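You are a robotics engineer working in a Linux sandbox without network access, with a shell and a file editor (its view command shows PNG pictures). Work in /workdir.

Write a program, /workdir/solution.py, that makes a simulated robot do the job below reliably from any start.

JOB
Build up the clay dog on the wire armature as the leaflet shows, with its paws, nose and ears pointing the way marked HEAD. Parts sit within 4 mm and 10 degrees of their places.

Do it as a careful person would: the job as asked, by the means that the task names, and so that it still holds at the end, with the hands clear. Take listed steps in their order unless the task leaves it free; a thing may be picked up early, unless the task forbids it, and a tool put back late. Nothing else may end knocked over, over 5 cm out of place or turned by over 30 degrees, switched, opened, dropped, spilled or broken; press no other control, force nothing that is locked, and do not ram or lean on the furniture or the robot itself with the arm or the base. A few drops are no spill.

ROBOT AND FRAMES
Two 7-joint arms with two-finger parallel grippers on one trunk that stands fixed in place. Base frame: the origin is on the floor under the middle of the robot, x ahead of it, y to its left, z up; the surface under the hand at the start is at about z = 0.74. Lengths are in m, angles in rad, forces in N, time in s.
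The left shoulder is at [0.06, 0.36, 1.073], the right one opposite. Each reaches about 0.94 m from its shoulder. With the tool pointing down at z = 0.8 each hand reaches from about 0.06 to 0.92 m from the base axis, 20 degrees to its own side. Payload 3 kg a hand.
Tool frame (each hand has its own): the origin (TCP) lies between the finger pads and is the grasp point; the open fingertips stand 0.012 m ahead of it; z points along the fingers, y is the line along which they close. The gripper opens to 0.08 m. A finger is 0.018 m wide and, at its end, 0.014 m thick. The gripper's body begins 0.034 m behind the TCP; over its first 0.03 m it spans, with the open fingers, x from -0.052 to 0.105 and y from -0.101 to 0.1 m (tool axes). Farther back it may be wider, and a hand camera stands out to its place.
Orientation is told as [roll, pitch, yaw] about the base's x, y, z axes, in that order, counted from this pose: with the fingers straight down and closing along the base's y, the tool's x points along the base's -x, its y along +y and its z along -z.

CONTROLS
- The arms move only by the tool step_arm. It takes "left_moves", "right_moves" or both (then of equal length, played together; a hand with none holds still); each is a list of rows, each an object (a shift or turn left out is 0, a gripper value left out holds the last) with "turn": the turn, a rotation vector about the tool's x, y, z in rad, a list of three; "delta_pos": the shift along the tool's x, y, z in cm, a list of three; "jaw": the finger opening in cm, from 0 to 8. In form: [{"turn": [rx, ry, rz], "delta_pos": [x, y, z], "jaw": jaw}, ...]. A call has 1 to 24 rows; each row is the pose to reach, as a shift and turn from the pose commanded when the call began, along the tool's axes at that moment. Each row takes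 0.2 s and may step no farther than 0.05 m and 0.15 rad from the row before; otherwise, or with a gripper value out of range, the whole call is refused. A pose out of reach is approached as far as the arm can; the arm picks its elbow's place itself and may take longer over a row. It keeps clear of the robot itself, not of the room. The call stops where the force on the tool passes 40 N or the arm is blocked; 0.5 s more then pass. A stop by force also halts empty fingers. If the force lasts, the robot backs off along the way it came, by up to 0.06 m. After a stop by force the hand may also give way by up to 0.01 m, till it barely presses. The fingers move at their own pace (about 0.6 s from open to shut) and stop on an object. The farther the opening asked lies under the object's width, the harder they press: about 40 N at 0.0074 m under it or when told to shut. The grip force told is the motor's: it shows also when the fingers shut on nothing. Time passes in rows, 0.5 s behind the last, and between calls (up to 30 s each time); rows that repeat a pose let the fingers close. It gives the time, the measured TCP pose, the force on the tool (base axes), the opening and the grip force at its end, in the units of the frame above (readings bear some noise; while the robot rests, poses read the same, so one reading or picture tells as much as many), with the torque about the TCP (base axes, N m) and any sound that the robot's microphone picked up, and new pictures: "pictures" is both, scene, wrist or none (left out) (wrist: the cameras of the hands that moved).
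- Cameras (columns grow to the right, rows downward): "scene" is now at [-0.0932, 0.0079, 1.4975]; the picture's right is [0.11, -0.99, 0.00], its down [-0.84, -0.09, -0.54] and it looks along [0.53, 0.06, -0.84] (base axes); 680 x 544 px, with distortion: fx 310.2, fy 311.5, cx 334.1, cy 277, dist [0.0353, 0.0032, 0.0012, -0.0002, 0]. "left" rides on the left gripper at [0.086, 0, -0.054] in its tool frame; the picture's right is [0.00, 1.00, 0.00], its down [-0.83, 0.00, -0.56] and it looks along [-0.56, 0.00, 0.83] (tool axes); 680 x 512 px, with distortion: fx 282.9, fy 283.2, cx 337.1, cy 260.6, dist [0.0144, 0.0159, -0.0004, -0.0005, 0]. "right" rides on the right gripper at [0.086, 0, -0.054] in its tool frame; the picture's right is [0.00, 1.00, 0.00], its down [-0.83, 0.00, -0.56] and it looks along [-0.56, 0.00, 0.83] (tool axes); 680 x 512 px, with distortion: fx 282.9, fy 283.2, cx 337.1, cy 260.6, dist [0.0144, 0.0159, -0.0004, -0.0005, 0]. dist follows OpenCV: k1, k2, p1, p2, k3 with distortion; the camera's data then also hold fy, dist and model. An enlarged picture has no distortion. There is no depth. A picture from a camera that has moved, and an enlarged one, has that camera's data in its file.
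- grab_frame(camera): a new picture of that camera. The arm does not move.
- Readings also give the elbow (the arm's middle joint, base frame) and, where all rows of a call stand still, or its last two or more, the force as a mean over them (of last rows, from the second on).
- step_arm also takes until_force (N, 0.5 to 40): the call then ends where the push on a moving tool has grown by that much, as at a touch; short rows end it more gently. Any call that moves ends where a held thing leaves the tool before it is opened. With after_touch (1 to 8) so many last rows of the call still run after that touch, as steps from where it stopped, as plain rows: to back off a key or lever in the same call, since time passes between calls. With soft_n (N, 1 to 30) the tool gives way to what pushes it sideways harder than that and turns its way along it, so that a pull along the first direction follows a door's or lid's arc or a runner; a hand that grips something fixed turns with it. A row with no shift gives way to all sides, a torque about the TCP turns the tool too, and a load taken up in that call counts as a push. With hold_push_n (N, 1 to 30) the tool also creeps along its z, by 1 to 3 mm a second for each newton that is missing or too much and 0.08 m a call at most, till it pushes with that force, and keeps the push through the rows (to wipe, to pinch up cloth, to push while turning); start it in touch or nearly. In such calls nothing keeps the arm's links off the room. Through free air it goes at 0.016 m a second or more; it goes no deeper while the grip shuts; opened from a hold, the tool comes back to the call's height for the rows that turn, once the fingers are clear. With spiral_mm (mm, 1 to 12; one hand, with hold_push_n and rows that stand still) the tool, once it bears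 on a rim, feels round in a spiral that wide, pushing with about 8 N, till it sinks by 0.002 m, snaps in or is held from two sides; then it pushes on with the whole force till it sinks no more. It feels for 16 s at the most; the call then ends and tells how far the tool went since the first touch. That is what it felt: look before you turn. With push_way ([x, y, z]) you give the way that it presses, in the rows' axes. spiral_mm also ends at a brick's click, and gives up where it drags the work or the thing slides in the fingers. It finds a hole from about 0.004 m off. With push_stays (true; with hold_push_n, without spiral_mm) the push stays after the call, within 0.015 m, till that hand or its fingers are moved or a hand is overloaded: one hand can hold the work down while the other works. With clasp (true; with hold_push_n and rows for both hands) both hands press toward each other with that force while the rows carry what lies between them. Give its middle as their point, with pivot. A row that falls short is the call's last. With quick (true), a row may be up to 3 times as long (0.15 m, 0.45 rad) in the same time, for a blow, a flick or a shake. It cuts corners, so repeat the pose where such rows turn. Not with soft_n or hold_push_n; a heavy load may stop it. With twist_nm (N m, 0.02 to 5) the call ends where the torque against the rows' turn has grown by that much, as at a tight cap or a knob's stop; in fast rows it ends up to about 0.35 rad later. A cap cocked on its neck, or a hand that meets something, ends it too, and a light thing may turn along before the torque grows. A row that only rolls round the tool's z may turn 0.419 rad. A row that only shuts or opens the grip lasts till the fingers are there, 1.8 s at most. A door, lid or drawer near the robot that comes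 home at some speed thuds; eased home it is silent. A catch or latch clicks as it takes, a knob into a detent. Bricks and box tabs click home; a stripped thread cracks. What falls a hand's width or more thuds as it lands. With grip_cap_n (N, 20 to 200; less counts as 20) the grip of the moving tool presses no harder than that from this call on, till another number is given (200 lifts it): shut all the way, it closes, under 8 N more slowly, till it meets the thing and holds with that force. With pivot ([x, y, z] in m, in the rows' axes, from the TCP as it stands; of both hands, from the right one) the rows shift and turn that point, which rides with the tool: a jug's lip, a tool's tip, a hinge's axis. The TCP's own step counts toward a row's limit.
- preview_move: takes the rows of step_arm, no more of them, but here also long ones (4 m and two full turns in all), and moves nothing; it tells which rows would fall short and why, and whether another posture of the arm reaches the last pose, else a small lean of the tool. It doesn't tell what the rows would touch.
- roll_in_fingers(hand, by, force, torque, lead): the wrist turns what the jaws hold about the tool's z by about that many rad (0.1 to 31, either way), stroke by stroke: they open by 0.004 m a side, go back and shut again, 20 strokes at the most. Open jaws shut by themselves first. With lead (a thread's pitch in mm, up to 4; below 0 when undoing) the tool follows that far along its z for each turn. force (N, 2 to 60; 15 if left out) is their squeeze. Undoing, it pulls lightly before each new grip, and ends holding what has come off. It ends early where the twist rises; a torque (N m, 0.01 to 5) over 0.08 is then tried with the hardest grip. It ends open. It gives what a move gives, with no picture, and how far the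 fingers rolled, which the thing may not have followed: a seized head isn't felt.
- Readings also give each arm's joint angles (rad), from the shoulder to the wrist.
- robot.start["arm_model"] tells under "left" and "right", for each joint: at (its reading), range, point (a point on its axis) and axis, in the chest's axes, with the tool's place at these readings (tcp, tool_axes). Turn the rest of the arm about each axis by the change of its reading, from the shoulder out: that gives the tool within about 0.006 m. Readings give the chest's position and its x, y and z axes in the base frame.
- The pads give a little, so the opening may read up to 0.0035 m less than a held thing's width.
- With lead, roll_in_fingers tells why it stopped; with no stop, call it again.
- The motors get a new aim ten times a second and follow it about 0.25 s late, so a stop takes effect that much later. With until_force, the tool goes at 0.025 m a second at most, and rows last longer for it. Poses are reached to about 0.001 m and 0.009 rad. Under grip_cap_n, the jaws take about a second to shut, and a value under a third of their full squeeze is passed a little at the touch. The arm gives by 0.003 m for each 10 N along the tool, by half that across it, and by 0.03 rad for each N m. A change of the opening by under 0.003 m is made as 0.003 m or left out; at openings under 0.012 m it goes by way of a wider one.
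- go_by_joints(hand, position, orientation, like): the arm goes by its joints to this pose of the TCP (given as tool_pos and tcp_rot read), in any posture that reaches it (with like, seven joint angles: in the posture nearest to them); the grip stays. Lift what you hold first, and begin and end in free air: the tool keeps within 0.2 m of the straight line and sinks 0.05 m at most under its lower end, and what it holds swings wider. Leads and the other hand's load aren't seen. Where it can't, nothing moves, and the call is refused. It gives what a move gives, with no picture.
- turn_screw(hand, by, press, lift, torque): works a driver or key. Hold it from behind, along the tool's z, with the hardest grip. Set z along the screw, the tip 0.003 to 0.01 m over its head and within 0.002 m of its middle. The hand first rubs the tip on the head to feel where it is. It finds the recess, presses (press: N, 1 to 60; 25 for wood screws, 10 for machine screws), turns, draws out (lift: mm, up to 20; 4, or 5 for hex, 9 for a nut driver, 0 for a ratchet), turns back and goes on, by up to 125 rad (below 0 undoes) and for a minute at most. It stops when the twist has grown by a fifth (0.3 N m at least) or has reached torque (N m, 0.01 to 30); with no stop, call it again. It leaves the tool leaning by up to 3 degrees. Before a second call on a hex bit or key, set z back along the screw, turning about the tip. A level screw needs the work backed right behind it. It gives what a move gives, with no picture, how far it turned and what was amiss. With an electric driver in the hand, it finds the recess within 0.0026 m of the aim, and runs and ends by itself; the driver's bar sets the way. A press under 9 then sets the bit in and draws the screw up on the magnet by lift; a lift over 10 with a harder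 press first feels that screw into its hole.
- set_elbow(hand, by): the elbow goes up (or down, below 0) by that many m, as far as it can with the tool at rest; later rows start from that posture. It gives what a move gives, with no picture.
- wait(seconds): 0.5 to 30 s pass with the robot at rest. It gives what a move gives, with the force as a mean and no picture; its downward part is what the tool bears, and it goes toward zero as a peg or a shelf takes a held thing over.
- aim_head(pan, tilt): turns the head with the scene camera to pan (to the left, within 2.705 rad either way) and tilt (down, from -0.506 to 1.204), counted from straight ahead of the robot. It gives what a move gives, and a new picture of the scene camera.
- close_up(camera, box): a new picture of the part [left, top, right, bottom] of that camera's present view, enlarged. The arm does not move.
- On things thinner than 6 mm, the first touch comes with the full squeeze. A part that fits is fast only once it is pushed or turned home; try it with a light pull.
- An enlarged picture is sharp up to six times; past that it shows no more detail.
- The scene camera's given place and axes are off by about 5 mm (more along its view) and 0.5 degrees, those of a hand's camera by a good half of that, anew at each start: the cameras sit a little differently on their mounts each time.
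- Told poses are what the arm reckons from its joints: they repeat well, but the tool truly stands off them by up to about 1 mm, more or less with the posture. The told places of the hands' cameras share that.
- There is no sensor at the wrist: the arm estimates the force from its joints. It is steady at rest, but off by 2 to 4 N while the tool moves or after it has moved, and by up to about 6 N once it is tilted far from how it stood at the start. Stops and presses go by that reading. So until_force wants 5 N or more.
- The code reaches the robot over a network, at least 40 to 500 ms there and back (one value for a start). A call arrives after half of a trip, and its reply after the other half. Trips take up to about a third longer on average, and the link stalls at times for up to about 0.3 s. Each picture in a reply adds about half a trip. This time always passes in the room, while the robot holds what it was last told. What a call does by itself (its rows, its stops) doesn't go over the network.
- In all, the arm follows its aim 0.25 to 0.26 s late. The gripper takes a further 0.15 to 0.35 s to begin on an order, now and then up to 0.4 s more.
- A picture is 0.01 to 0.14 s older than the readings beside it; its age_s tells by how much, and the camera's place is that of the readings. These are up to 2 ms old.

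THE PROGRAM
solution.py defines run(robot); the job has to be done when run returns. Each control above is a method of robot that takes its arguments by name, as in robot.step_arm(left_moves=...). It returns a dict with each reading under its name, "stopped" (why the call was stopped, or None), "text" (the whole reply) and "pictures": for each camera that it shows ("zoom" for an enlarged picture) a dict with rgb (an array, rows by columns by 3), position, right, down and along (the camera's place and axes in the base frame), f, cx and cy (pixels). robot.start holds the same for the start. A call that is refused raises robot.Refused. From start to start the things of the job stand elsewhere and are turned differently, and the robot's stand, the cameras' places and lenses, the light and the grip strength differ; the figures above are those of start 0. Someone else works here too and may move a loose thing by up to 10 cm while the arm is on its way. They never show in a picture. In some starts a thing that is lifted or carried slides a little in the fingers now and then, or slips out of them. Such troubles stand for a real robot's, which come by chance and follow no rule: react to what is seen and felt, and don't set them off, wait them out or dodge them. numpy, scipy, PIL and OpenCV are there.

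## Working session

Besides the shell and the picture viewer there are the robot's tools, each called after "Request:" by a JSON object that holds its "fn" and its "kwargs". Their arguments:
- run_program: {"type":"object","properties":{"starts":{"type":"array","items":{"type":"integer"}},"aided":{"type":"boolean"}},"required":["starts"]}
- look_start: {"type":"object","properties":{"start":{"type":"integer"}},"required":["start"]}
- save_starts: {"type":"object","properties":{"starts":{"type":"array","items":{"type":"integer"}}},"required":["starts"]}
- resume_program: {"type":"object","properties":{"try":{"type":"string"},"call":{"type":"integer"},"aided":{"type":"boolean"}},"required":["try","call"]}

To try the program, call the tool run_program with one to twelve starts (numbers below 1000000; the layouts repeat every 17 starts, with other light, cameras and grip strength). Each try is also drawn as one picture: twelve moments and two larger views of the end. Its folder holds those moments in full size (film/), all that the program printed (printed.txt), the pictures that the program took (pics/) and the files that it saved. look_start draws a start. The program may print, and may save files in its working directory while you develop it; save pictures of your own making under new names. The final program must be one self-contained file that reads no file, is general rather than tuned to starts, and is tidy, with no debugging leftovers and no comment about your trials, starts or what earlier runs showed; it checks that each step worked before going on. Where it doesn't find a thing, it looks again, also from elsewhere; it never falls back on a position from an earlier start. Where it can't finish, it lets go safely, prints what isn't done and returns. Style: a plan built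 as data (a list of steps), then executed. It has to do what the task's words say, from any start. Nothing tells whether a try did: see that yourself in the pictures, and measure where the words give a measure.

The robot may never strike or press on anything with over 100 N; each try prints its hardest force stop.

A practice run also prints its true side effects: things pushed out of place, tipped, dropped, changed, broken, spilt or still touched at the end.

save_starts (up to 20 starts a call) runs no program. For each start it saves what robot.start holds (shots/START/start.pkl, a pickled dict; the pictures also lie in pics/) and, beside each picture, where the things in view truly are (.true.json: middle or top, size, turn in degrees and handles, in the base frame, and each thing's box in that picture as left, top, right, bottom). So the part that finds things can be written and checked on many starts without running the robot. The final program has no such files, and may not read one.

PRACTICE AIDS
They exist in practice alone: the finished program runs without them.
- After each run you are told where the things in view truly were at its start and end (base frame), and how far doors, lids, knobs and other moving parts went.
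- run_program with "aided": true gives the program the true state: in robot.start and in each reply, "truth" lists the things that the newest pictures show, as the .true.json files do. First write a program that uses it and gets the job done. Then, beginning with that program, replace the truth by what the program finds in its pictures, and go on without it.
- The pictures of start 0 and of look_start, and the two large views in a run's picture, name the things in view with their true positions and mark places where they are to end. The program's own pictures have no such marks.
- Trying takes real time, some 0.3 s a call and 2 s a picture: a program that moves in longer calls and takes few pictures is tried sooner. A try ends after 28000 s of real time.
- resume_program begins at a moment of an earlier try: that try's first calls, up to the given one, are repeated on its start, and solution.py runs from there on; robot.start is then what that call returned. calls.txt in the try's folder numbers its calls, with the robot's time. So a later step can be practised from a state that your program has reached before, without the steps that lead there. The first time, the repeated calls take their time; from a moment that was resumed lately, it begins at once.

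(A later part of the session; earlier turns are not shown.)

```bash
cd /workdir; cat src/k_plan.py
```

```text
# ------------------------------------------------------------------------------------ choosing grips

Move = namedtuple("Move", "cost grip width opening start goal hand joints", defaults=[None, None])


def hand_skin(boxes, spacing):
    """Rows of: a point on the hand, the normal there, and the way that it moves as the fingers open."""
    rows = []
    for low, high, finger in boxes:
        lines = [np.linspace(start, end, int((end - start) / spacing) + 2) for start, end in zip(low, high)]
        for axis in range(3):
            for side, level in ((-1, low[axis]), (1, high[axis])):
                face = grid(*lines[:axis], [level], *lines[axis + 1:]).reshape(-1, 3)
                rows.append(np.c_[face, np.tile([*side * np.eye(3)[axis], 0, finger / 2, 0], (len(face), 1))])
    return np.vstack(rows)


FINGER_SKIN, BODY_SKIN = hand_skin(HAND[:4], 0.004), hand_skin(HAND[4:], 0.009)
TWIST = 0.15
ROUGH_SKIN = np.vstack([FINGER_SKIN[::5], BODY_SKIN[::11]])
TOOL_AXES = np.concatenate([
    (turn_z(np.radians(np.arange(0, 360, step)))[:, None] @ turn([np.radians(roll), 0, 0])
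     @ turn(np.outer(np.radians(np.arange(0, 360, 15)), [0, 1, 0])) @ POINTING_DOWN).reshape(-1, 3, 3)
    for roll, step in [(0, 7.5)] + [(side * roll, 15) for roll in range(15, 90, 15) for side in (-1, 1)]])


@lru_cache(maxsize=4000)
def contacts(shape, index):
    """The best grips on a part with these tool axes: tool poses in its frame, widths and costs.

    A grip is good if the part gets no narrower between the pads when it slides or twists."""
    axes = TOOL_AXES[index]
    (x, y, z), normals = ((shape.skin - shape.centre) @ axes).T, shape.normals @ axes
    across, along = np.arange(x.min() - 0.006, x.max() + 0.006, 0.003), z.min() + np.arange(-0.012, 0.035, 0.003)
    pad_middles, means, overhang, cover = grid(across, along + 0.002), [], [], 0
    for side in (1, -1):
        on = side * normals[:, 1] > -0.1
        in_line, ahead = np.abs(x[on] - across[:, None]) < 0.009, z[on, None] - along
        weights = in_line * np.exp(side * y[on] / 0.0005)
        twisted = np.exp(side * TWIST * circle(6) @ [x, z] / 0.0005)
        values = np.vstack([np.ones(len(x)), side * y, x, z, x ** 2 + z ** 2, *normals.T[::2], twisted])[:, on]
        on_pad = (np.abs(ahead - 0.002) < 0.01).astype(float)
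        sums = np.stack([weights @ (value[:, None] * on_pad) for value in values], 2)
        cover = cover + in_line * np.abs(normals[on, 1]) @ on_pad / 250
        means.append(sums[..., 1:] / (sums[..., :1] + 1e-90))
        overhang.append(0.0005 * np.log((weights @ (ahead < -0.008) + 1e-90) / (sums[..., 0] + 1e-90)))
    means = np.array(means)
    depth, spot = means[..., 0], means[..., 1:3]
    width = (depth.sum(0) + 0.001).clip(0.001)
    slope = np.linalg.norm(means[..., 4:6], axis=-1).max(0)
    twist = (TWIST / 2 - 0.0005 * np.log(means[..., 6:] + 1e-90).sum(0).min(-1) / width / TWIST).clip(0, 1)
    near, far = ((width - cv2.erode(width, disc(cells))) / (0.006 * cells) for cells in (1, 2))
    wedge = np.maximum(near, np.linalg.norm(means[..., 4:6].mean(0), axis=-1))
    patch = np.sqrt(np.abs(means[..., 3] - (spot ** 2).sum(-1))).mean(0)
    off_pad = np.abs(spot.mean(0) - pad_middles).max(-1) / 0.0095
    lever = np.linalg.norm(spot.mean(0), axis=-1)
    cost = (slope / 0.17) ** 3 + (twist / 0.125) ** 3 + np.minimum((wedge / 0.16) ** 3, 22 * wedge) + 12 * far ** 2
    cost += 2 * np.exp(-patch / 0.004) + 1.5 * off_pad ** 4 + 2.5 * (1 - np.minimum(cover, 1)) ** 2
    cost += 1.2e6 * shape.volume * lever + 150 * (width - 0.058).clip(0)
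    usable = (slope < 0.5) & (twist < 0.3) & (off_pad < 0.9) & (width > 0.008) & (width < 0.072)
    usable &= np.max(overhang, 0) < 0.002
    points = np.dstack([pad_middles[..., 0], (depth[0] - depth[1]) / 2, pad_middles[..., 1] - 0.002])[usable]
    return points @ axes.T + shape.centre, width[usable], cost[usable]


def alike(first, second):
    """Whether two grips put the fingers and the hand in much the same place."""
    return all(np.linalg.norm(apply(first, skin[:, :3]) - apply(second, skin[:, :3]), axis=1).max() < most
               for skin, most in ((FINGER_SKIN, 0.0045), (BODY_SKIN, 0.015)))


class Place:
    """A pose of a part among other things, to which the hand comes straight down.

    Where the hand cannot come low enough, the part may be let go up to "drop" above that pose. At a seat,
    the wire or peg enters when the part is still "entry" above it. Tool poses like the shunned ones,
    with which an attempt has failed, are avoided."""

    MARGINS = {0.0045: 0, 0.003: 0.7, 0.0015: 2.2}

    def __init__(self, shape, frame, relief, shunned=(), drop=0.0, entry=0.0):
        self.shape, self.frame, self.relief, self.drop, self.entry = shape, frame, relief, drop, entry
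        self.shunned = [tool[:3, :3] for tool in shunned
                        if np.linalg.norm(tool[:3, 3] - apply(frame, shape.centre)) < shape.radius + 0.02]

    @cached_property
    def own(self):
        return Relief.level(0).plus(apply(self.frame, self.shape.skin))

    def awkwardness(self, axes):
        """The cost of the hand's lean here, for tool axes in the part's frame. Atop the dog it may lie level."""
        axes = self.frame[:3, :3] @ axes
        _, roll, upright = axes[:, 2].T
        cost = 2.5 * (1 + upright) + 12 * roll ** 2
        for other in self.shunned:
            cost += 4 * ((axes * other).sum((1, 2)) > 2.85)
        flattest = 0.05 if self.entry and self.frame[2, 3] > 0.98 else -0.47
        return np.where((upright < flattest) & (np.abs(roll) < 0.43), cost, np.inf)

    def covered(self):
        """Whether something lies on the part."""
        skin = apply(self.frame, self.shape.skin)
        return (self.relief.at(skin) > np.maximum(skin[:, 2] + 0.004, MAT_TOP + 0.01)).mean() > 0.05

    def lift(self, relief, skin, axes, points, openings):
        """How much higher the hand would have to be for its skin to clear the relief by 2 mm."""
        rotation = self.frame[:3, :3] @ axes
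        skin = skin[skin[:, 3:6] @ rotation[2] < -0.01]
        spots = apply(self.frame, points)[:, None] + skin[:, :3] @ rotation.T
        spots += openings[:, None, None] * (skin[:, 6:] @ rotation.T)
        return ((relief.at(spots) - spots[..., 2]).max(1) + 0.002).clip(0)

    def judge(self, axes, points, widths, drop):
        """For grips with the same tool axes: their cost here, the opening needed and the drop."""
        result = np.tile([np.inf, 0, 0], (len(points), 1))
        needed = np.maximum(self.lift(self.relief.widened(0.0015), FINGER_SKIN, axes, points, widths),
                            self.lift(self.relief.widened(0.006), BODY_SKIN, axes, points, widths))
        live = (needed <= drop) & (self.lift(self.own.widened(0.003), BODY_SKIN, axes, points, widths) == 0)
        for margin, penalty in self.MARGINS.items():
            for extra in (0.003, 0.011):
                chosen = np.flatnonzero(live & (result[:, 0] > penalty + 250 * needed))
                openings = np.minimum(widths[chosen] + 2 * margin + extra, FULL_OPEN)
                fingers = (FINGER_SKIN, axes, points[chosen], openings)
                drops = np.maximum(needed[chosen], self.lift(self.relief.widened(margin), *fingers))
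                costs = penalty + 250 * drops
                better = (drops <= drop) & (costs < result[chosen, 0])
                better &= self.lift(self.own.widened(margin), *fingers) == 0
                result[chosen[better]] = np.c_[costs, openings, drops][better]
        return result.T

    def postures(self, arm, grips):
        """For each grip the posture at travel height from which the arm comes down, and the cost."""
        tools = self.frame @ grips
        clear, top = np.swapaxes(way_up(arm, tools), 0, 1)
        joints, strain = arm.best(tools)
        visited = []
        for goals, ease in ((clear, 0.1), (top, 0.1), (clear, 0.005), (tools, 0.005)):
            visited.append(joints)
            joints, there = arm.solve(goals, joints, 24, ease)
            smooth = (np.abs(joints - visited[-1]).max(1) < 1.5) & ~arm.cramped(joints)
            strain = np.where(smooth, np.maximum(strain, there), np.inf)
        strain[self.relief.touches(*arm.balls(joints))] = np.inf
        return visited[2], np.where(strain < 4.5, 0.5 * strain, np.inf)


class Anywhere(Place):
    """A way of lying on a bare table, at a spot that is still to be chosen."""

    BARE = Relief.level(TABLE)

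    def __init__(self, shape, rotation, drop):
        super().__init__(shape, shape.resting(rotation, np.r_[AREA.mean(0), TABLE]), self.BARE, drop=drop)

    def postures(self, arm, grips):
        return np.zeros((len(grips), 7)), np.zeros(len(grips))


def find_move(arms, start, goal, limit):
    """The cheapest move of a part from one place to the other; None if none costs less than the limit."""
    leans = start.awkwardness(TOOL_AXES) + goal.awkwardness(TOOL_AXES)
    best = None
    for batch in np.array_split(np.argsort(leans), len(leans) // 120):
        moves = []
        for index in batch[leans[batch] + 2 < limit]:
            axes, (points, widths, costs) = TOOL_AXES[index], contacts(start.shape, index)
            costs = costs + leans[index]
            least = costs.copy()
            for place, drop in ((goal, goal.drop), (start, 0)):
                drops = place.lift(place.relief.widened(0.0015), ROUGH_SKIN, axes, points, widths)
                least += np.where(drops <= drop, 250 * drops, np.inf)
            kept = np.argsort(least)[:min(20, (least + 1 < limit).sum())]
            if len(kept):
                points, widths = points[kept], widths[kept]
                here, openings, _ = start.judge(axes, points, widths, 0)
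                costs = costs[kept] + here + goal.judge(axes, points, widths, goal.drop)[0]
                pick = costs.argmin()
                if costs[pick] + 0.5 < limit:
                    moves.append(Move(costs[pick], pose(axes, points[pick]), widths[pick], openings[pick], start, goal))
        for hand, arm in arms.items() if moves else ():
            grips = np.array([move.grip for move in moves])
            joints, costs = start.postures(arm, grips)
            costs += goal.postures(arm, grips)[1] + [move.cost for move in moves]
            pick = costs.argmin()
            if costs[pick] < limit:
                limit, best = costs[pick], moves[pick]._replace(cost=costs[pick], hand=hand, joints=joints[pick])
    return best


def cheapest_move(arms, starts, goals, limit):
    best = None
    for start, goal in product(starts, goals):
        best = find_move(arms, start, goal, best.cost if best else limit) or best
    return best


def best_spot(arms, first, onward, goals, spots, limit):
    """Where and which way round to set a part down, for a move like the first one and one to a goal."""
    start, rest, shape = first.start, first.goal.frame[:3, :3], first.start.shape
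    best, least = None, np.inf
    for index, spot in enumerate(sorted(spots, key=lambda spot: SIDE[first.hand] * spot[1] < -0.2)):
        for angle in heading(start.frame @ pose(rest.T)) + (np.array([0, 2, 1, 3]) + index / 2) * np.pi / 2:
            stage = Place(shape, shape.resting(turn_z(angle) @ rest, spot), start.relief, drop=first.goal.drop)
            move = find_move(arms, start, stage, min(limit, first.cost + least))
            excess = move.cost - first.cost if move else np.inf
            if move and goals:
                second = cheapest_move(arms, [stage], goals, min(limit, onward.cost + least - excess))
                excess += second.cost - onward.cost if second else np.inf
            if excess < least:
                best, least = move, excess
            if least < 1.5 + 0.5 * index:
                return best
    return best


def find_staging(arms, start, goals, spots, limit, depth=1, rests=None, detours=()):
    """A move that sets a part down on a free spot, such that one of the goals can be reached after it
    is set down at most "depth" times. Without goals any way of lying will do.

    A way of lying costs extra if it is wobbly, or if earlier detours have led to it more than once."""
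    shape, trials = start.shape, {}
    for rest, firmness in rests or shape.rests:
        repeats = sum(place.shape is shape and place.frame[2, :3] @ rest[2] > 0.98 for place in detours)
        trials[Anywhere(shape, rest, min(0.02 * firmness, 0.012))] = max(1 / firmness - 4, 0) + 8 * max(repeats - 1, 0)
    firsts = {trial: find_move(arms, start, trial, limit - extra) for trial, extra in trials.items()}
    for remaining in range(depth, 0, -1):
        onward = {trial: cheapest_move(arms, [trial], goals, limit) for trial, extra in trials.items()
                  if firsts[trial] or remaining > 1 and not extra}
        ways = {trial: firsts[trial].cost + trials[trial] + (move.cost if move else 0)
                for trial, move in onward.items() if firsts[trial] and (move or not goals)}
        for trial in sorted(ways, key=ways.get)[:3]:
            move = best_spot(arms, firsts[trial], onward[trial], goals, spots, limit)
            if move:
                return move
        goals = [trial for trial, move in onward.items() if move]
        trials = {trial: extra for trial, extra in trials.items() if trial not in goals}
        if not goals:
            break
    return None


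def find_tipping(arms, start, spots, limit, detours):
    """A move that lays a part on a side next to the one on which it lies, to settle as it will."""
    sides = righting(circle(12) @ start.frame[:2, :3])
    return find_staging(arms, start, [], spots, limit, rests=[(side, 0.25) for side in sides], detours=detours)
```

```bash
cd /workdir; cat src/p_build.py
```

```text
# -------------------------------------------------------------------------------------------- work

class Builder:
    """Carries out the steps of the plan."""

    ATTEMPTS = 12
    SEARCH = np.c_[np.vstack([[0, 0], 0.002 * circle(6)]), np.zeros(7)]

    def __init__(self, robot):
        self.body = Body(robot)
        self.shapes = {name: Shape(name) for name in MODELS}
        self.scene = None
        self.offsets = {hand: np.zeros(3) for hand in SIDE}
        self.shunned = []

    # Looking.

    def overview(self, **options):
        rows = [[np.array([x, y, MAT_TOP]) for y in (-0.4, -0.14, 0.14, 0.4)] for x in (0.34, 0.64, 0.88)]
        return self.body.look(rows[0] + rows[1], 0.24, 4, **options) + self.body.look(rows[2], 0.24, 1, **options)

    def map_table(self):
        for elevations in ((42, 55, 75), (48, 65, 85)):
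            pictures = self.overview(elevations=elevations)
            for camera in self.body.cameras.values():
                camera.learn_colour([picture for picture in pictures if picture.camera is camera] or pictures)
            armature = find_armature(pictures)
            if armature is not None:
                break
        else:
            raise Unfinished("the armature was not found")
        self.scene = Scene(pictures, armature, self.shapes)
        near = {hand: self.near_views(hand) for hand in SIDE}
        self.scene.armature = fit_armature(pictures + sum(near.values(), []), armature, (0.004, 0.002, 0.002))[0]
        for hand, views in near.items():
            self.offsets[hand] = sum(picture.shift for picture in views) / (len(views) + 1) * np.array([1, 1, 0])
        self.scene.survey(pictures, AREA[0] + 0.03, AREA[1] - 0.03)

    def near_views(self, hand):
        """Pictures of the armature from close by, which also show by how much this arm errs there."""
        body, relief = self.body, self.scene.relief()
        place = Place(None, raised(self.scene.armature, 0.06), relief)
        axes = facing(np.arange(6) * np.pi / 3 + np.pi / 6)
        views = pose(axes, axes @ (-0.24 * CAMERA_AXES[:, 2] - CAMERA_AT))
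        pictures = []
        for view, joints, cost in zip(views, *place.postures(body.arms[hand], views)):
            blocked = place.lift(relief.widened(0.015), BODY_SKIN, view[:3, :3], view[None, :3, 3], np.zeros(1))
            if cost < 2 and not blocked:
                with suppress(Trouble):
                    body.come_down(hand, joints, place.frame @ view, 0)
                    body.wait()
                    pictures.append(body.picture(hand, place.frame[:3, 3], 0.11))
        return pictures

    def look_around(self, spot, reach, views=5):
        pictures = self.body.look([spot], reach + 0.025, views, self.scene.relief())
        self.scene.survey(pictures, spot[:2] - reach, spot[:2] + reach, spot if reach < 0.1 else None)
        return pictures

    def find(self, name):
        """The loose parts of that name, seen from close by. If one is not where it was, the search widens."""
        known = partial(self.scene.called, name)
        expected = sum(len(step.seats) for step in PLAN if step.part == name)
        expected -= sum(part.shape.name == name for part in self.scene.built)
        for search in range(4):
            spots, found = [part.centre for part in known()], []
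            for spot in spots:
                pictures = self.look_around(spot, 0.06)
                for part in known():
                    if np.abs(part.centre - spot)[:2].max() < 0.06:
                        views = best_views(pictures, part.skin)
                        found.append(best_fit(part.shape, views, spun(part.shape, part.frame)))
                        self.scene.loose[self.scene.loose.index(part)] = found[-1]
            found = [part for part in known() if part in found]
            if len(found) >= expected or found and search >= 2:
                return found
            if search == 0 and spots:
                for spot in spots:
                    self.look_around(spot, 0.15, 6)
            if search < 3 and (search or len(known()) < expected):
                pictures = self.overview(elevations=np.array([42, 55, 75]) + 4 * search)
                self.scene.survey(pictures, AREA[0] + 0.03, AREA[1] - 0.03)
                for lump in lumps(self.scene.strays)[-3:]:
                    if len(lump) > 30 and len(known()) < expected:
                        self.look_around(lump.mean(0), 0.06, 6)
        raise Unfinished(f"the {name} was not found")

    def measure(self, hand, shape, grip):
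        """Shows the held part to the other hand's camera from three sides. Gives the true grip."""
        body, other = self.body, OTHER[hand]
        spot = SHOW_AT * [1, SIDE[hand], 1]
        shown = body.arms[hand].best(pose(facing(0), [spot]))[0][0]
        axes = facing(SIDE[hand] * np.pi / 2, np.radians(60))
        stand = pose(axes, [spot - 0.02 * UP - axes @ (0.235 * CAMERA_AXES[:, 2] + CAMERA_AT)])
        postures = [np.r_[shown[:6], roll] for roll in (-2.9, -0.8, 1.3)]
        postures = postures if body.joints(hand)[6] < -0.8 else postures[::-1]
        body.travel(hand, postures[0])
        body.swing(other, body.arms[other].best(stand)[0][0])
        pictures, held = [], inverse(grip)
        for posture in postures:
            if pictures:
                body.swing(hand, posture)
            body.wait()
            tool = body.tool(hand)
            pictures.append(body.picture(other, apply(tool @ held, shape.centre), shape.radius + 0.015))
            pictures[-1].holder, pictures[-1].screen = tool, (tool, body.opening(hand))
        fits = [fit_part(shape, pictures, frame) for frame in spun(shape, held)]
        if max(fit.match for fit in fits) < 0.7:
            pivots = pose(turn(np.outer([0, -0.3, 0.3, -0.7, 0.7], [0, 1, 0]))) @ held
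            fits += [fit_part(shape, pictures, frame, reaches=(0.012, 0.012, 0.008, 0.005, 0.003, 0.002, 0.001))
                     for frame in pivots]
        part = max(fits, key=lambda fit: fit.match - 0.06 * np.linalg.norm(turn_vector((grip @ fit.frame)[:3, :3])))
        note("measure", shape.name, hand, six(held, part.frame), round(part.match, 2))
        if part.match < 0.35:
            raise Trouble(f"the {shape.name} is not seen in the fingers")
        return inverse(part.frame)

    def inspect(self, step, frame):
        """Where a part is that has been let go at this pose on the armature; None if it is not there."""
        scene, shape = self.scene, self.shapes[step.part]
        centre = apply(frame, shape.centre)
        pictures = self.body.look([centre], shape.radius + 0.02, 6, scene.relief(), elevations=(24, 33, 42, 55, 75))
        for picture in pictures:
            scene.mark_blind(picture, centre)
        turned = frame @ pose(turn_z(np.radians([0, -15, 15, -35, 35])))
        part = best_fit(shape, pictures, turned, reaches=(0.003, 0.002, 0.0015, 0.001, 0.001),
                        spread=(0.005, 0.005, 0.2, 0.0015, 0.0015, 0.0015), on_clay=True)
        note("inspect", shape.name, six(frame, part.frame), round(part.match, 2))
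        return part if part.match > 0.3 and np.mean([is_there(part, picture) for picture in pictures]) > 0.4 else None

    # Choosing.

    def seats(self, step):
        """The seats of a step that are still empty. Those on another part's pegs follow that part."""
        base = self.scene.armature
        if step.on:
            carrier = next(part for part in self.scene.built if part.shape.name == step.on)
            meant = np.array(next(other for other in PLAN if other.part == step.on).seats[0]) / 1000
            base = carrier.frame @ pose(position=-meant)
        angle = np.clip(self.scene.askew(base), -0.05, 0.05)
        axes = turn_z(angle) @ self.scene.armature[:3, :3]
        return [pose(axes, spot) for spot in apply(base, np.array(step.seats) / 1000)
                if not any(part.shape.name == step.part and np.linalg.norm(part.frame[:3, 3] - spot) < 0.01
                           for part in self.scene.built)]

    def choose(self, step, parts, detours):
        """The next move: to a seat if a good grip allows it, else to the table to make room for one.

        Of a pair, one that does not stand upright goes first, while both seats are still free. The more
        detours by way of the table have been made, the more leeway is given."""
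        scene, arms, shape = self.scene, self.body.arms, self.shapes[step.part]
        starts = [Place(shape, part.frame, scene.relief(part), self.shunned) for part in parts]
        starts = [start for start in starts if not start.covered()]
        lying = [start for start in starts if start.frame[2, 2] < 0.7]
        for start in starts:
            move = start.frame[2, 2] < -0.7 and find_tipping(arms, start, scene.free_spots(start), 9, detours)
            if move:
                return move
        relief, entry = scene.relief(), step.peg_top / 1000 - step.seats[0][2] / 1000
        leeways = LEEWAYS[min(len(detours) // 3, 2):]
        for group, (limit, drop, depth) in product(filter(None, [lying, starts]), leeways):
            drop = min(drop, entry / 3)
            goals, turned = ([Place(shape, seat @ pose(turn_z(angle)), relief, self.shunned, drop, entry)
                              for angle in np.radians(angles) for seat in self.seats(step)]
                             for angles in ([0], [40, -40, 80, -80, 120, -120, 160, -160] * step.spins))
            move = cheapest_move(arms, group, goals, limit)
            for start in group:
                move = move or find_staging(arms, start, goals, scene.free_spots(start), limit, depth, detours=detours)
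            for goal in turned:
                move = move or cheapest_move(arms, group, [goal], limit)
            if move:
                return move
        for start in lying:
            move = find_tipping(arms, start, scene.free_spots(start), LEEWAYS[-1][0], detours)
            if move:
                return move
        distances = [min(cKDTree(part.skin).query(other.skin[::10])[0].min() for part in parts)
                     for other in scene.loose]
        for distance, other in sorted(zip(distances, scene.loose), key=lambda pair: pair[0]):
            move = distance < 0.07 and other not in parts and self.aside(other)
            if move:
                return move
        raise Trouble(f"no grip was found on the {shape.name}")

    def aside(self, part):
        """A move that takes a loose part to a free spot, if there is one."""
        start = Place(part.shape, part.frame, self.scene.relief(part), self.shunned)
        return not start.covered() and find_staging(self.body.arms, start, [], self.scene.free_spots(start), 16)

    def hemmed_in(self, step):
        """The loose parts of a step that will be hard to take once the dog stands in the way."""
        scene, arms, shape = self.scene, self.body.arms, self.shapes[step.part]
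        dog = scene.ground.plus(apply(scene.armature, dog_skin(self.shapes, PLAN[:PLAN.index(step) + 1])))
        parts = []
        for part in scene.called(step.part):
            away = Anywhere(shape, part.frame[:3, :3], 0.005)
            now = find_move(arms, Place(shape, part.frame, scene.ground), away, 14)
            if now and not find_move(arms, Place(shape, part.frame, dog), away, now.cost + 5):
                parts.append(part)
        return parts

    # Handling.

    def aim(self, hand, tool):
        return pose(position=-self.offsets[hand]) @ tool

    @contextmanager
    def trying(self, tool):
        """Remembers a tool pose as one to avoid if trouble arises with it."""
        try:
            yield tool
        except Trouble:
            self.shunned.append(tool)
            raise

    def grasp(self, move):
        body, hand, shape = self.body, move.hand, move.start.shape
        part = Part(shape, move.start.frame)
        with self.trying(self.aim(hand, part.frame @ move.grip)) as tool:
            body.come_down(hand, move.joints, tool, 0.1, jaw=move.opening)
            picture = body.picture(hand, part.centre, shape.radius + 0.02, fingers=True)
            self.scene.mark_blind(picture)
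            if not is_there(part, picture):
                raise Trouble(f"the {shape.name} is no longer where it was")
            body.reach(hand, raised(tool, 0.015), until_force=8)
            body.reach(hand, tool, step=0.004, until_force=8)
            body.set_jaw(hand, 0)
            note("grasp", round(1e3 * move.width, 1), round(1e3 * body.opening(hand), 1), six(tool, body.tool(hand)))
            if not -0.005 < body.opening(hand) - move.width < 0.004:
                body.set_jaw(hand, move.opening)
                raise Trouble(f"the fingers missed the {shape.name}")

    def lower(self, move, grip):
        """Lowers the held part to its goal, feeling for the wire or peg if there is one."""
        body, hand, goal, entry = self.body, move.hand, move.goal, move.goal.entry
        for judged, width in ((grip, body.opening(hand) + 0.001), (move.grip, move.width)):
            cost, opening, drop = goal.judge(judged[:3, :3], judged[None, :3, 3], np.array([width]),
                                             goal.drop + 0.003)[:, 0]
            joints, strain = goal.postures(body.arms[hand], judged[None])
            if cost + strain[0] < np.inf and alike(judged, grip):
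                break
        else:
            self.shunned.append(move.start.frame @ move.grip)
            raise Trouble(f"the {goal.shape.name} sits badly in the fingers")
        hover = max(entry, drop) + 0.004
        with self.trying(self.aim(hand, goal.frame @ grip)) as tool:
            body.come_down(hand, joints[0], tool, hover + 0.016)
            for shift in self.SEARCH:
                line = pose(position=shift) @ tool
                body.reach(hand, raised(line, hover), step=0.01)
                note(" hover", six(raised(line, hover), body.tool(hand)))
                body.slide(hand, raised(line, max(entry - 0.009, drop - 0.001)), step=0.002, until_force=7)
                height = body.tool(hand)[2, 3] - tool[2, 3]
                note(" peck", round(1e3 * (entry - height), 1), body.reading[hand + "_wrist_force"])
                if not body.holds(hand):
                    raise Trouble(f"the {goal.shape.name} slipped")
                if not entry or height < entry - 0.004:
                    break
                body.reach(hand, raised(body.tool(hand), 0.004), step=0.01)
            else:
                return False
            for slack in (0.001, 0.01, 0.01, 0.01):
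                if entry and body.tool(hand)[2, 3] > tool[2, 3] + drop + slack:
                    body.slide(hand, raised(line, drop - 0.001), step=0.005, until_force=10)
                    note(" down", round(1e3 * drop), six(raised(line, drop - 0.001), body.tool(hand)))
        self.let_go(hand, opening)
        return True

    def let_go(self, hand, opening):
        self.body.set_jaw(hand, opening)
        self.body.slide(hand, raised(self.body.tool(hand), 0.03), step=0.01)
        self.body.rise(hand)

    def put_back(self, move):
        """Sets a part that is still in the fingers down where it was taken."""
        body, hand = self.body, move.hand
        if body.holds(hand):
            tool = self.aim(hand, move.start.frame @ move.grip)
            with suppress(Trouble):
                body.come_down(hand, move.joints, tool, 0.06)
                body.slide(hand, tool, step=0.004, until_force=6)
        self.let_go(hand, move.opening + 0.004)

    def carry(self, move):
        """Takes a part that is in the fingers to its goal; if that fails, back to where it was."""
        body, hand, shape = self.body, move.hand, move.start.shape
        try:
            body.slide(hand, raised(body.tool(hand), 0.03), step=0.015) or body.rise(hand)
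            grip = move.grip
            for _ in range(3):
                if not body.holds(hand):
                    raise Trouble(f"the {shape.name} slipped")
                grip = self.measure(hand, shape, grip)
                if self.lower(move, grip):
                    return
            raise Trouble(f"the {shape.name} does not go on")
        except (Trouble, body.robot.Refused):
            self.put_back(move)
            raise

    def straighten(self, step, part):
        """Turns a part on its wire or peg until it points the right way. Gives where it is then."""
        scene = self.scene
        for _ in range(7):
            error = scene.askew(part.frame)
            if abs(error) < np.radians(4):
                break
            start, goal = (Place(part.shape, part.frame @ pose(turn_z(angle)), scene.relief(), self.shunned)
                           for angle in (0, np.clip(-error, -1, 1)))
            move = find_move(self.body.arms, start, goal, 20)
            if move is None:
                break
            with suppress(Trouble):
                self.grasp(move)
                self.body.slide(move.hand, self.aim(move.hand, goal.frame @ move.grip), until_force=10)
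            self.let_go(move.hand, move.opening)
            part = self.inspect(step, goal.frame) or part
        return part

    def perform(self, step, move):
        """Makes a move, and notes where the part is afterwards."""
        scene, shape, frame = self.scene, move.goal.shape, move.goal.frame
        note("move", shape.name, "seat" if move.goal.entry else "stage", move)
        self.grasp(move)
        try:
            self.carry(move)
        except Trouble:
            if not (move.goal.entry and self.inspect(step, frame)):
                raise
        scene.loose = [part for part in scene.loose if part.frame is not move.start.frame]
        if not move.goal.entry:
            scene.loose.append(Part(shape, frame))
            return
        part = self.inspect(step, frame)
        if part is None:
            raise Trouble(f"the {shape.name} is not seen on its seat")
        scene.built.append(self.straighten(step, part))

    def prepare(self, step):
        """Moves the parts of a step out of any nook that the growing dog would close."""
        for _ in range(3):
            if not self.hemmed_in(step):
                return
            self.find(step.part)
            for move in filter(None, map(self.aside, self.hemmed_in(step))):
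                with suppress(Trouble):
                    self.perform(step, move)

    def build(self, step):
        """Fills the seats of a step."""
        detours = []
        for _ in range(self.ATTEMPTS * len(step.seats)):
            try:
                note("ATTEMPT", self, step)
                move = self.choose(step, self.find(step.part), detours)
                self.perform(step, move)
                detours = [] if move.goal.entry else detours + [move.goal]
            except Trouble as trouble:
                print(f"Trying again, as {trouble}.")
            if not self.seats(step):
                return
        raise Unfinished(f"the {step.part} could not be put on")

    def withdraw(self):
        for hand in SIDE:
            with suppress(Trouble):
                self.body.rise(hand)
        for hand in SIDE:
            with suppress(Trouble):
                self.body.park(hand)


def run(robot):
    builder, steps = Builder(robot), list(PLAN)
    try:
        builder.withdraw()
        builder.map_table()
        for step in steps:
            builder.prepare(step)
        while steps:
            builder.build(steps[0])
            steps.pop(0)
        crooked = [part.shape.name for part in builder.scene.built
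                   if abs(builder.scene.askew(part.frame)) > np.radians(10)]
        print(f"All parts are on, but not turned straight: {', '.join(crooked)}." if crooked else "The dog is built.")
    except (Unfinished, robot.Refused) as reason:
        print(f"Stopped, as {reason}. Not done: {', '.join(step.part for step in steps)}.")
    builder.withdraw()
```

```bash
cd /workdir; cat src/a_head.py src/m_robot.py
```

```text
"""Builds the clay dog on its wire armature.

The hand cameras map the table, find the armature and tell each clay part by its outline. For each
step of PLAN a grip is sought that is free both where the part lies and at its seat; if there is
none, the part is first set down in a better way. The other hand's camera then measures how the part
sits in the fingers, the part is lowered onto its wire or peg, and its place is checked in pictures.

Lengths are in metres and angles in radians, unless noted. The armature's frame lies in the middle
of the board's top, with x toward HEAD. A part's frame lies between its holes on its underside, with
the armature's axes once the part is in place.
"""
from collections import namedtuple
from contextlib import contextmanager, suppress
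from functools import cached_property, lru_cache, partial
from itertools import product

import cv2
import numpy as np
from scipy import ndimage
from scipy.spatial import ConvexHull, cKDTree
from scipy.spatial.transform import Rotation

# The leaflet. Seats and the top of the wire or peg are in mm in the armature's frame; "on" names the
# part whose pegs carry this one. A part that "spins" may be put on any way round and turned afterwards.
Step = namedtuple("Step", "part seats peg_top on spins", defaults=[None, False])
PLAN = [
    Step("front paw", [(55, 14.5, 0), (55, -14.5, 0)], 139),
    Step("hind paw", [(-68, 14.5, 0), (-68, -14.5, 0)], 139),
    Step("upper foreleg", [(55, 14.5, 51.8), (55, -14.5, 51.8)], 139),
    Step("thigh", [(-68, 14.5, 54.1), (-68, -14.5, 54.1)], 139),
    Step("rump", [(-68, 0, 104.2)], 139),
    Step("breast", [(55, 0, 100.5)], 139),
    Step("ribcage", [(2, 0, 94.3)], 124),
    Step("back strip", [(-13.8, 0.5, 152.4)], 160, "ribcage"),
    Step("tail", [(-79.6, 0, 151.8)], 165.5, "rump"),
    Step("neck", [(63, 0, 152.3)], 172, "breast"),
    Step("head", [(74, 0, 196.4)], 212, "neck", spins=True),
    Step("ear", [(70.7, 10.5, 225.6), (70.7, -10.5, 225.6)], 234.2, "head", spins=True),
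]

# Moves are sought with ever more leeway: the highest cost, the height above its seat from which a part
# may slide down by itself, and how often it may be set down on the table first.
LEEWAYS = [(9, 0.02, 1), (14, 0.02, 3), (28, 0.06, 3)]

# The workplace.
TABLE, MAT_TOP, BOARD_TOP, TALLEST = 0.740, 0.752, 0.768, 1.05
LEAFLET_WIDTH, LEAFLET_LEAN = 0.42, 0.29
PLINTH = np.array([0.22, 0.08, 0.03])
AREA = np.array([[0.14, -0.62], [0.98, 0.62]])
BOARD = np.array([[0.125, 0.055, 0], [-0.125, 0.055, 0], [-0.125, -0.055, 0], [0.125, -0.055, 0]])
WIRES = np.array([[0.055, 0.0145, 0], [0.055, -0.0145, 0], [-0.068, 0.0145, 0], [-0.068, -0.0145, 0]])
WIRE_TOP = 0.139
POST = np.array([0.002, 0, 0])
POST_BLOCKS = [(0.004, 0.004, 0, 0.091), (0.013, 0.01, 0.091, 0.094), (0.003, 0.003, 0.094, 0.124)]
TRAVEL = 1.19                           # height of the tool for long moves and for most pictures
SIDE_ROOM = 0.72                        # how far to either side the arms may go, as a wall may be near
PARK_AT = np.array([0.36, 0.59, TRAVEL])
SHOW_AT = np.array([0.5, 0.27, 1.17])   # where the left hand shows a part to the right one's camera

# The robot. The hand is a set of boxes in the tool frame: low corner, high corner, and the finger
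# (-1 or 1) that the box moves with.
SIDE = {"left": 1, "right": -1}
OTHER = {"left": "right", "right": "left"}
HAND = [
    ((-0.009, 0, -0.008), (0.009, 0.015, 0.012), 1),
    ((-0.009, -0.015, -0.008), (0.009, 0, 0.012), -1),
    ((-0.0105, 0.003, -0.034), (0.0105, 0.027, -0.008), 1),
    ((-0.0105, -0.027, -0.034), (0.0105, -0.003, -0.008), -1),
    ((-0.021, -0.102, -0.06), (0.021, 0.102, -0.033), 0),
    ((-0.032, -0.104, -0.125), (0.032, 0.104, -0.06), 0),
    ((-0.052, -0.016, -0.078), (-0.03, 0.016, -0.042), 0),
    ((0.068, -0.014, -0.081), (0.106, 0.014, -0.046), 0),
    ((0.02, -0.006, -0.095), (0.08, 0.006, -0.072), 0),
    ((-0.048, -0.088, -0.16), (0.048, 0.088, -0.1), 0),
]
POINTING_DOWN = np.diag([-1.0, 1.0, -1.0])
CAMERA_AT = np.array([0.0865, 0, -0.054])
CAMERA_AXES = np.array([[0, 1, 0], [-0.8271, 0, -0.5622], [-0.5622, 0, 0.8271]]).T
FULL_OPEN = 0.08
GRIP_FORCE = 25
UP = np.array([0.0, 0.0, 1.0])


# ---------------------------------------------------------------------------------------- geometry

def pose(rotation=np.eye(3), position=np.zeros(3)):
    rotation, position = np.asarray(rotation), np.asarray(position)
    result = np.zeros(np.broadcast_shapes(rotation.shape[:-2], position.shape[:-1]) + (4, 4))
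    result[..., :3, :3], result[..., :3, 3], result[..., 3, 3] = rotation, position, 1
    return result


def inverse(frame):
    back = np.swapaxes(frame[..., :3, :3], -1, -2)
    return pose(back, -(back @ frame[..., :3, 3:])[..., 0])


def apply(frame, points):
    if frame.ndim == 2:
        return points @ frame[:3, :3].T + frame[:3, 3]
    return points @ np.swapaxes(frame[:, :3, :3], 1, 2) + frame[:, None, :3, 3]


def turn(vector):
    return Rotation.from_rotvec(vector).as_matrix()


def turn_z(angle):
    return turn(np.multiply.outer(angle, UP))


def turn_vector(rotation):
    return Rotation.from_matrix(rotation).as_rotvec()


def heading(frame):
    return np.arctan2(frame[1, 0] - frame[0, 1], frame[0, 0] + frame[1, 1])


def raised(frame, height):
    return pose(position=np.multiply.outer(height, UP)) @ frame


def unit(vectors):
    return vectors / (np.linalg.norm(vectors, axis=-1, keepdims=True) + 1e-15)


def circle(count):
    angles = 2 * np.pi * np.arange(count) / count
    return np.c_[np.cos(angles), np.sin(angles)]


def sphere(count):
    """Directions spread evenly, the first one straight up."""
    heights, angles = np.linspace(1, -1, count), 2.39996 * np.arange(count)
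    return np.c_[np.sqrt(1 - heights ** 2)[:, None] * np.c_[np.cos(angles), np.sin(angles)], heights]


def righting(ways):
    """The least rotations that make these directions point up."""
    axes = unit(np.cross(ways, UP) + [1e-9, 0, 0])
    return turn(axes * np.arccos(np.clip(ways[..., 2:], -1, 1)))


def grid(*axes):
    return np.stack(np.meshgrid(*axes, indexing="ij"), -1)


def disc(radius):
    steps = np.arange(-int(radius), int(radius) + 1)
    return (np.linalg.norm(grid(steps, steps), axis=2) <= radius).astype(np.uint8)


def thinned(points, spacing):
    """Indices of one point in each cube of that size."""
    return np.unique(np.floor(points / spacing).astype(int) @ [1 << 40, 1 << 20, 1], return_index=True)[1]


def facing(azimuth, tilt=0.0):
    """Tool axes with the camera looking toward the azimuth and the fingers tilted that way."""
    return turn_z(azimuth) @ turn([0, -tilt, 0]) @ POINTING_DOWN


def between(start, goal, step, angle=0.13):
    """Evenly spaced poses on the straight way from start to goal, the goal included."""
    spin, shift = turn_vector(start[:3, :3].T @ goal[:3, :3]), goal[:3, 3] - start[:3, 3]
    count = int(max(np.linalg.norm(shift) / step, np.linalg.norm(spin) / angle)) + 1
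    shares = np.arange(1, count + 1)[:, None] / count
    return pose(start[:3, :3] @ turn(shares * spin), start[:3, 3] + shares * shift)


def hand_boxes(opening):
    return np.array([[low, high] + np.array([0, side * opening / 2, 0]) for low, high, side in HAND])


def hidden(points, eye, tool, opening, margin=0.0015):
    """Which of the points a hand hides from the eye."""
    boxes, local = hand_boxes(opening), apply(inverse(tool), points)
    way = apply(inverse(tool), eye) - local + 1e-12
    first, second = (boxes[:, None, 0] - margin - local) / way, (boxes[:, None, 1] + margin - local) / way
    enter, leave = np.minimum(first, second).max(2), np.maximum(first, second).min(2)
    return ((enter < leave) & (leave > 0) & (enter < 1)).any(0)


class Arm:
    """The kinematics of one arm, for many postures at once."""

    REST = np.array([0, 0, 0, 2.2, 0, 1.0, -0.8])
    WEIGHT = np.array([0.3, 0.1, 1, 0.05, 1, 0.3, 0.1])

    def __init__(self, start, hand):
        model, self.side = start["arm_model"][hand], SIDE[hand]
        chest = pose(np.transpose(start["chest axes"]), start["chest position"])
        self.zero, (self.low, self.high) = np.array(model["at"]), np.transpose(model["range"])
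        self.points = apply(chest, np.array(model["point"]))
        self.axes = unit(np.array(model["axis"]) @ chest[:3, :3].T)
        self.cross = np.cross(np.eye(3), self.axes[:, None])
        self.tool = chest @ pose(turn(turn_vector(np.transpose(model["tool_axes"]))), model["tcp"])

    def forward(self, joints):
        """The tool's poses, and a point on each joint's axis with that axis."""
        angles = (joints - self.zero)[..., None, None]
        turns = np.eye(3) + np.sin(angles) * self.cross + (1 - np.cos(angles)) * (self.cross @ self.cross)
        rotation, shift, points, axes = np.eye(3)[None], np.zeros((len(joints), 3)), [], []
        for joint in range(7):
            points.append(rotation @ self.points[joint] + shift)
            rotation = rotation @ turns[:, joint]
            axes.append(rotation @ self.axes[joint])
            shift = points[-1] - rotation @ self.points[joint]
        return pose(rotation, shift) @ self.tool, np.stack(points, 1), np.stack(axes, 1)

    def strain(self, joints):
        """How awkward postures are (far from rest, near a limit, wrist straight), and the gradient."""
        over = np.maximum(joints - self.high + 0.45, 0) - np.maximum(self.low + 0.45 - joints, 0)
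        over[:, 5] -= np.maximum(0.5 - joints[:, 5], 0)
        away = joints - self.REST
        return (self.WEIGHT * away ** 2 + 20 * over ** 2).sum(1), self.WEIGHT * away + 20 * over

    def solve(self, goals, joints, rounds=50, ease=0.25):
        """Postures that reach the goals, sought from the given ones, and their strain (inf: not reached)."""
        for left in range(rounds, 0, -1):
            tool, points, axes = self.forward(joints)
            spin = turn_vector(goals[:, :3, :3] @ np.swapaxes(tool[:, :3, :3], 1, 2))
            error = np.hstack([goals[:, :3, 3] - tool[:, :3, 3], 0.3 * spin])[..., None]
            rates = np.concatenate([np.cross(axes, tool[:, None, :3, 3] - points), 0.3 * axes], 2)
            jacobian = np.swapaxes(rates, 1, 2)
            wish = -np.clip(self.strain(joints)[1] * ease * (left > 8), -0.15, 0.15)[..., None]
            rest = np.linalg.solve(jacobian @ rates + 2e-4 * np.eye(6), error - jacobian @ wish)
            change = (wish + rates @ rest)[..., 0]
            change *= np.minimum(1, 0.4 / (np.abs(change).max(1, keepdims=True) + 1e-9))
            joints = np.clip(joints + change, self.low + 0.06, self.high - 0.06)
        return joints, np.where(np.linalg.norm(error, axis=(1, 2)) < 1e-3, self.strain(joints)[0], np.inf)

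    def best(self, goals):
        """The easiest posture for each goal, and its strain."""
        seeds = self.REST + np.outer([-1.8, 0, 1.8], np.eye(7)[6])
        joints, strain = self.solve(np.repeat(goals, 3, 0), np.tile(seeds, (len(goals), 1)))
        pick = 3 * np.arange(len(goals)) + strain.reshape(-1, 3).argmin(1)
        return joints[pick], strain[pick]

    def balls(self, joints):
        """Centres and radii of balls that enclose the wrist and the forearm, which bulges inward."""
        tool, points, axes = self.forward(joints)
        wrist, flange, up = points[:, 5], points[:, 6], -tool[:, :3, 2]
        back, inward = self.side * axes[:, 4], -self.side * axes[:, 5]
        centres = [flange + 0.05 * up, flange + 0.12 * up, wrist, wrist + 0.075 * inward,
                   wrist + 0.08 * (back + inward), wrist + 0.16 * back + 0.05 * inward, wrist + 0.24 * back,
                   wrist + 0.32 * back]
        return np.stack(centres, 1), np.array([0.06, 0.06, 0.07, 0.075, 0.07, 0.08, 0.085, 0.085])

    def bulk(self, joints):
        """Those balls, and more that enclose the hand."""
        (centres, radii), tool = self.balls(joints), self.forward(joints)[0]
        hand = apply(tool, np.array([[0, -0.05, -0.08], [0, 0.05, -0.08], [0.06, 0, -0.06], [0, 0, -0.02]]))
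        return np.hstack([centres, hand]), np.r_[radii, [0.07] * 4]

    @cached_property
    def parked(self):
        return self.best(pose(facing(0), [PARK_AT * [1, self.side, 1]]))[0][0]

    def overreach(self, joints):
        """By how much postures take up more room to the side than is allowed."""
        centres, radii = self.bulk(joints)
        return (np.abs(centres[..., 1]) + radii - SIDE_ROOM).max(1).clip(0)

    def cramped(self, joints):
        """Whether postures bring the arm too far out, near a pedestal or near the other, parked arm."""
        (centres, radii), (parked, sizes) = self.bulk(joints), self.bulk(self.parked[None])
        pedestal = self.points[0] + np.outer([-0.24, -0.12, 0, 0.12], UP)
        others = np.vstack([pedestal[:3], np.vstack([pedestal, parked[0]]) * [1, -1, 1]])
        sizes = np.r_[[0.085] * 3, [0.12] * 4, sizes + 0.02]
        near = np.linalg.norm(centres[:, :, None] - others, axis=3) < radii[:, None] + sizes
        return near.any((1, 2)) | (self.overreach(joints) > 0)

    def above(self, goals):
        """Poses at travel height over the goals, drawn in or out to where the arm reaches well."""
        tops = raised(goals, TRAVEL - goals[:, 2, 3] + 0.1 * np.maximum(goals[:, 2, 2] + 0.47, 0))
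        out = tops[:, :2, 3] - 0.2 * tops[:, :2, 2] - self.points[0, :2]
        radius = np.linalg.norm(out, axis=1, keepdims=True)
        tops[:, :2, 3] += out * (np.clip(radius, 0.36, 0.64) / radius - 1)
        return tops


# ------------------------------------------------------------------------------------------ motion

class Trouble(Exception):
    """An attempt has failed in a way that another attempt may mend."""


class Unfinished(Exception):
    """The job cannot be carried on."""


class Body:
    """Moves the arms and takes pictures."""

    def __init__(self, robot):
        self.robot, self.reading = robot, robot.start
        self.arms = {hand: Arm(robot.start, hand) for hand in SIDE}
        self.cameras = {hand: Camera(robot.start["pictures"][hand]) for hand in SIDE}
        self.parked = set()

    def tool(self, hand):
        rotation = Rotation.from_euler("xyz", self.reading[hand + "_tcp_rot"]).as_matrix()
        return pose(rotation @ POINTING_DOWN, self.reading[hand + "_tool_pos"])

    def opening(self, hand):
        return self.reading[hand + "_grip_width"]

    def holds(self, hand):
        return self.opening(hand) > 0.004 and self.reading[hand + "_grip_force"] > 5

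    def joints(self, hand):
        return np.array(self.reading[hand + "_joint angles"])

    def wait(self, seconds=0.5):
        self.reading = self.robot.wait(seconds=seconds)

    def slide(self, hand, *goals, step=0.04, jaw=None, **options):
        """Moves in straight lines through the goals. Gives the reason for a stop, or None."""
        self.parked.discard(hand)
        corners = (self.tool(hand),) + goals
        way = np.concatenate([between(start, goal, step) for start, goal in zip(corners, goals)])
        for first in range(0, len(way), 22):
            rows = [{"turn": turn_vector(row[:3, :3]).tolist(), "delta_pos": (100 * row[:3, 3]).tolist()}
                    for row in inverse(self.tool(hand)) @ way[first:first + 22]]
            if jaw is not None:
                rows[0]["jaw"] = 100 * float(min(jaw, FULL_OPEN))
            self.reading = self.robot.step_arm(**{hand + "_moves": rows}, **options)
            if self.reading["stopped"]:
                return self.reading["stopped"]
        return None

    def reach(self, hand, *goals, **options):
        """Slides through the goals, and makes sure that the last one is reached."""
        for way in (goals, goals[-1:]):
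            stopped = self.slide(hand, *way, **options)
            miss = inverse(goals[-1]) @ self.tool(hand)
            if stopped:
                break
            if np.linalg.norm(miss[:3, 3]) < 0.002 and np.linalg.norm(turn_vector(miss[:3, :3])) < 0.02:
                return
        raise Trouble(f"the {hand} hand did not get there: {stopped or 'out of reach'}")

    def come_down(self, hand, joints, tool, height, **options):
        """Goes by way of a posture at travel height to that height over a pose."""
        self.travel(hand, joints)
        clear, goal = way_up(self.arms[hand], tool[None])[0, 0], raised(tool, height)
        self.reach(hand, *([clear] if clear[2, 3] > goal[2, 3] else []), goal, **options)

    def set_jaw(self, hand, opening):
        row = {"jaw": 100 * float(min(opening, FULL_OPEN))}
        self.reading = self.robot.step_arm(**{hand + "_moves": [row]}, grip_cap_n=GRIP_FORCE)
        self.wait()

    def rise(self, hand):
        """Goes straight up until the hand is clear of all that stands on the table."""
        tool = self.tool(hand)
        if tool[2, 3] < TRAVEL - 0.03:
            return self.slide(hand, *way_up(self.arms[hand], tool[None])[0])
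        return None

    def swing(self, hand, joints):
        """Goes by the joints to a posture at travel height, if need be by way of easier ones."""
        self.parked.discard(hand)
        arm = self.arms[hand]
        home = arm.best(pose(facing(0), [[0.5, 0.3 * SIDE[hand], TRAVEL + 0.05]]))[0][0]
        stops = [np.r_[home[:6], end[6]] for end in (self.joints(hand), joints)]
        routes = [joints], [home, joints], stops + [(stops[1] + joints) / 2, joints]

        def overreach(route):
            return arm.overreach(np.linspace([self.joints(hand)] + route[:-1], route, 12).reshape(-1, 7)).max() // 0.01
        for route in sorted(routes, key=overreach):
            try:
                for stop in route:
                    goal = arm.forward(stop[None])[0][0]
                    angles = Rotation.from_matrix(goal[:3, :3] @ POINTING_DOWN).as_euler("xyz")
                    self.reading = self.robot.go_by_joints(hand=hand, position=goal[:3, 3].tolist(),
                                                           orientation=angles.tolist(), like=stop.tolist())
                    if self.reading["stopped"]:
                        raise Trouble(f"the {hand} arm was stopped on its way: {self.reading['stopped']}")
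                return
            except self.robot.Refused:
                continue
        raise Trouble(f"the {hand} arm found no way")

    def park(self, hand):
        if hand not in self.parked:
            self.rise(hand)
            self.swing(hand, self.arms[hand].parked)
            self.parked.add(hand)

    def travel(self, hand, joints):
        """Takes one arm to a posture at travel height, with the other out of the way."""
        self.rise(hand)
        self.park(OTHER[hand])
        self.swing(hand, joints)

    def picture(self, hand, target, radius, fingers=False):
        """An enlarged picture of a ball around the target; the fingers are left out unless asked for."""
        camera, tool = self.cameras[hand], self.tool(hand)
        box = camera.box(apply(inverse(tool), target), radius, fingers)
        shot = self.robot.close_up(camera=hand, box=box)["pictures"]["zoom"]
        return Picture(shot, camera, (tool, self.opening(hand)) if fingers else None)

    def viewpoints(self, target, count, relief, elevations=(42, 55, 75)):
        """Hands and postures at travel height that see the target from directions far apart."""
        options = []
        for hand, arm in self.arms.items():
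            tools, ways = [], []
            for elevation in np.radians(elevations):
                for azimuth in np.radians(np.arange(0, 360, 30)):
                    axes = facing(azimuth, max(np.radians(52) - elevation, 0))
                    offset = axes @ CAMERA_AT
                    way = np.array([np.cos(azimuth), np.sin(azimuth), -np.tan(elevation)])
                    eye = target + way * (TRAVEL + offset[2] - target[2]) / way[2]
                    within = 0.2 < (eye - offset)[0] < 0.78 and abs(eye[1]) < 0.66
                    if within and not (relief and relief.hides(target, eye)):
                        tools.append(pose(axes, eye - offset))
                        ways.append(unit(way))
            if tools:
                joints, strain = arm.best(np.array(tools))
                strain[arm.cramped(joints)] = np.inf
                options += [(hand, *option) for option in zip(joints, strain, ways) if option[1] < 4]
        chosen = []
        while options and len(chosen) < count:
            def merit(option):
                hand, _, strain, way = option
                apart = min([np.linalg.norm(way - other[3]) for other in chosen], default=1)
                new_hand = bool(chosen) and all(hand != other[0] for other in chosen)
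                return apart + 0.5 * way[2] - 0.06 * strain - 0.12 * new_hand
            chosen.append(options.pop(int(np.argmax([merit(option) for option in options]))))
        return [(hand, joints) for hand, joints, _, _ in chosen]

    def look(self, targets, radius, count, relief=None, **options):
        """Pictures of each target from several sides, taken along a short round."""
        views = [(*view, target) for target in targets
                 for view in self.viewpoints(target, count, relief, **options)]
        pictures = []
        while views:
            effort = [np.abs(joints - self.joints(hand)).max() + 9 * (hand in self.parked)
                      for hand, joints, _ in views]
            hand, joints, target = views.pop(int(np.argmin(effort)))
            try:
                self.travel(hand, joints)
            except Trouble:
                continue
            self.wait()
            pictures.append(self.picture(hand, target, radius))
        return pictures


def way_up(arm, tools):
    """For each tool pose the corners of its way to travel height: straight up, then over to the top."""
    clear = raised(tools, np.maximum(1.1 - tools[:, 2, 3], 0.02))
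    return np.stack([clear, arm.above(tools)], 1)
```

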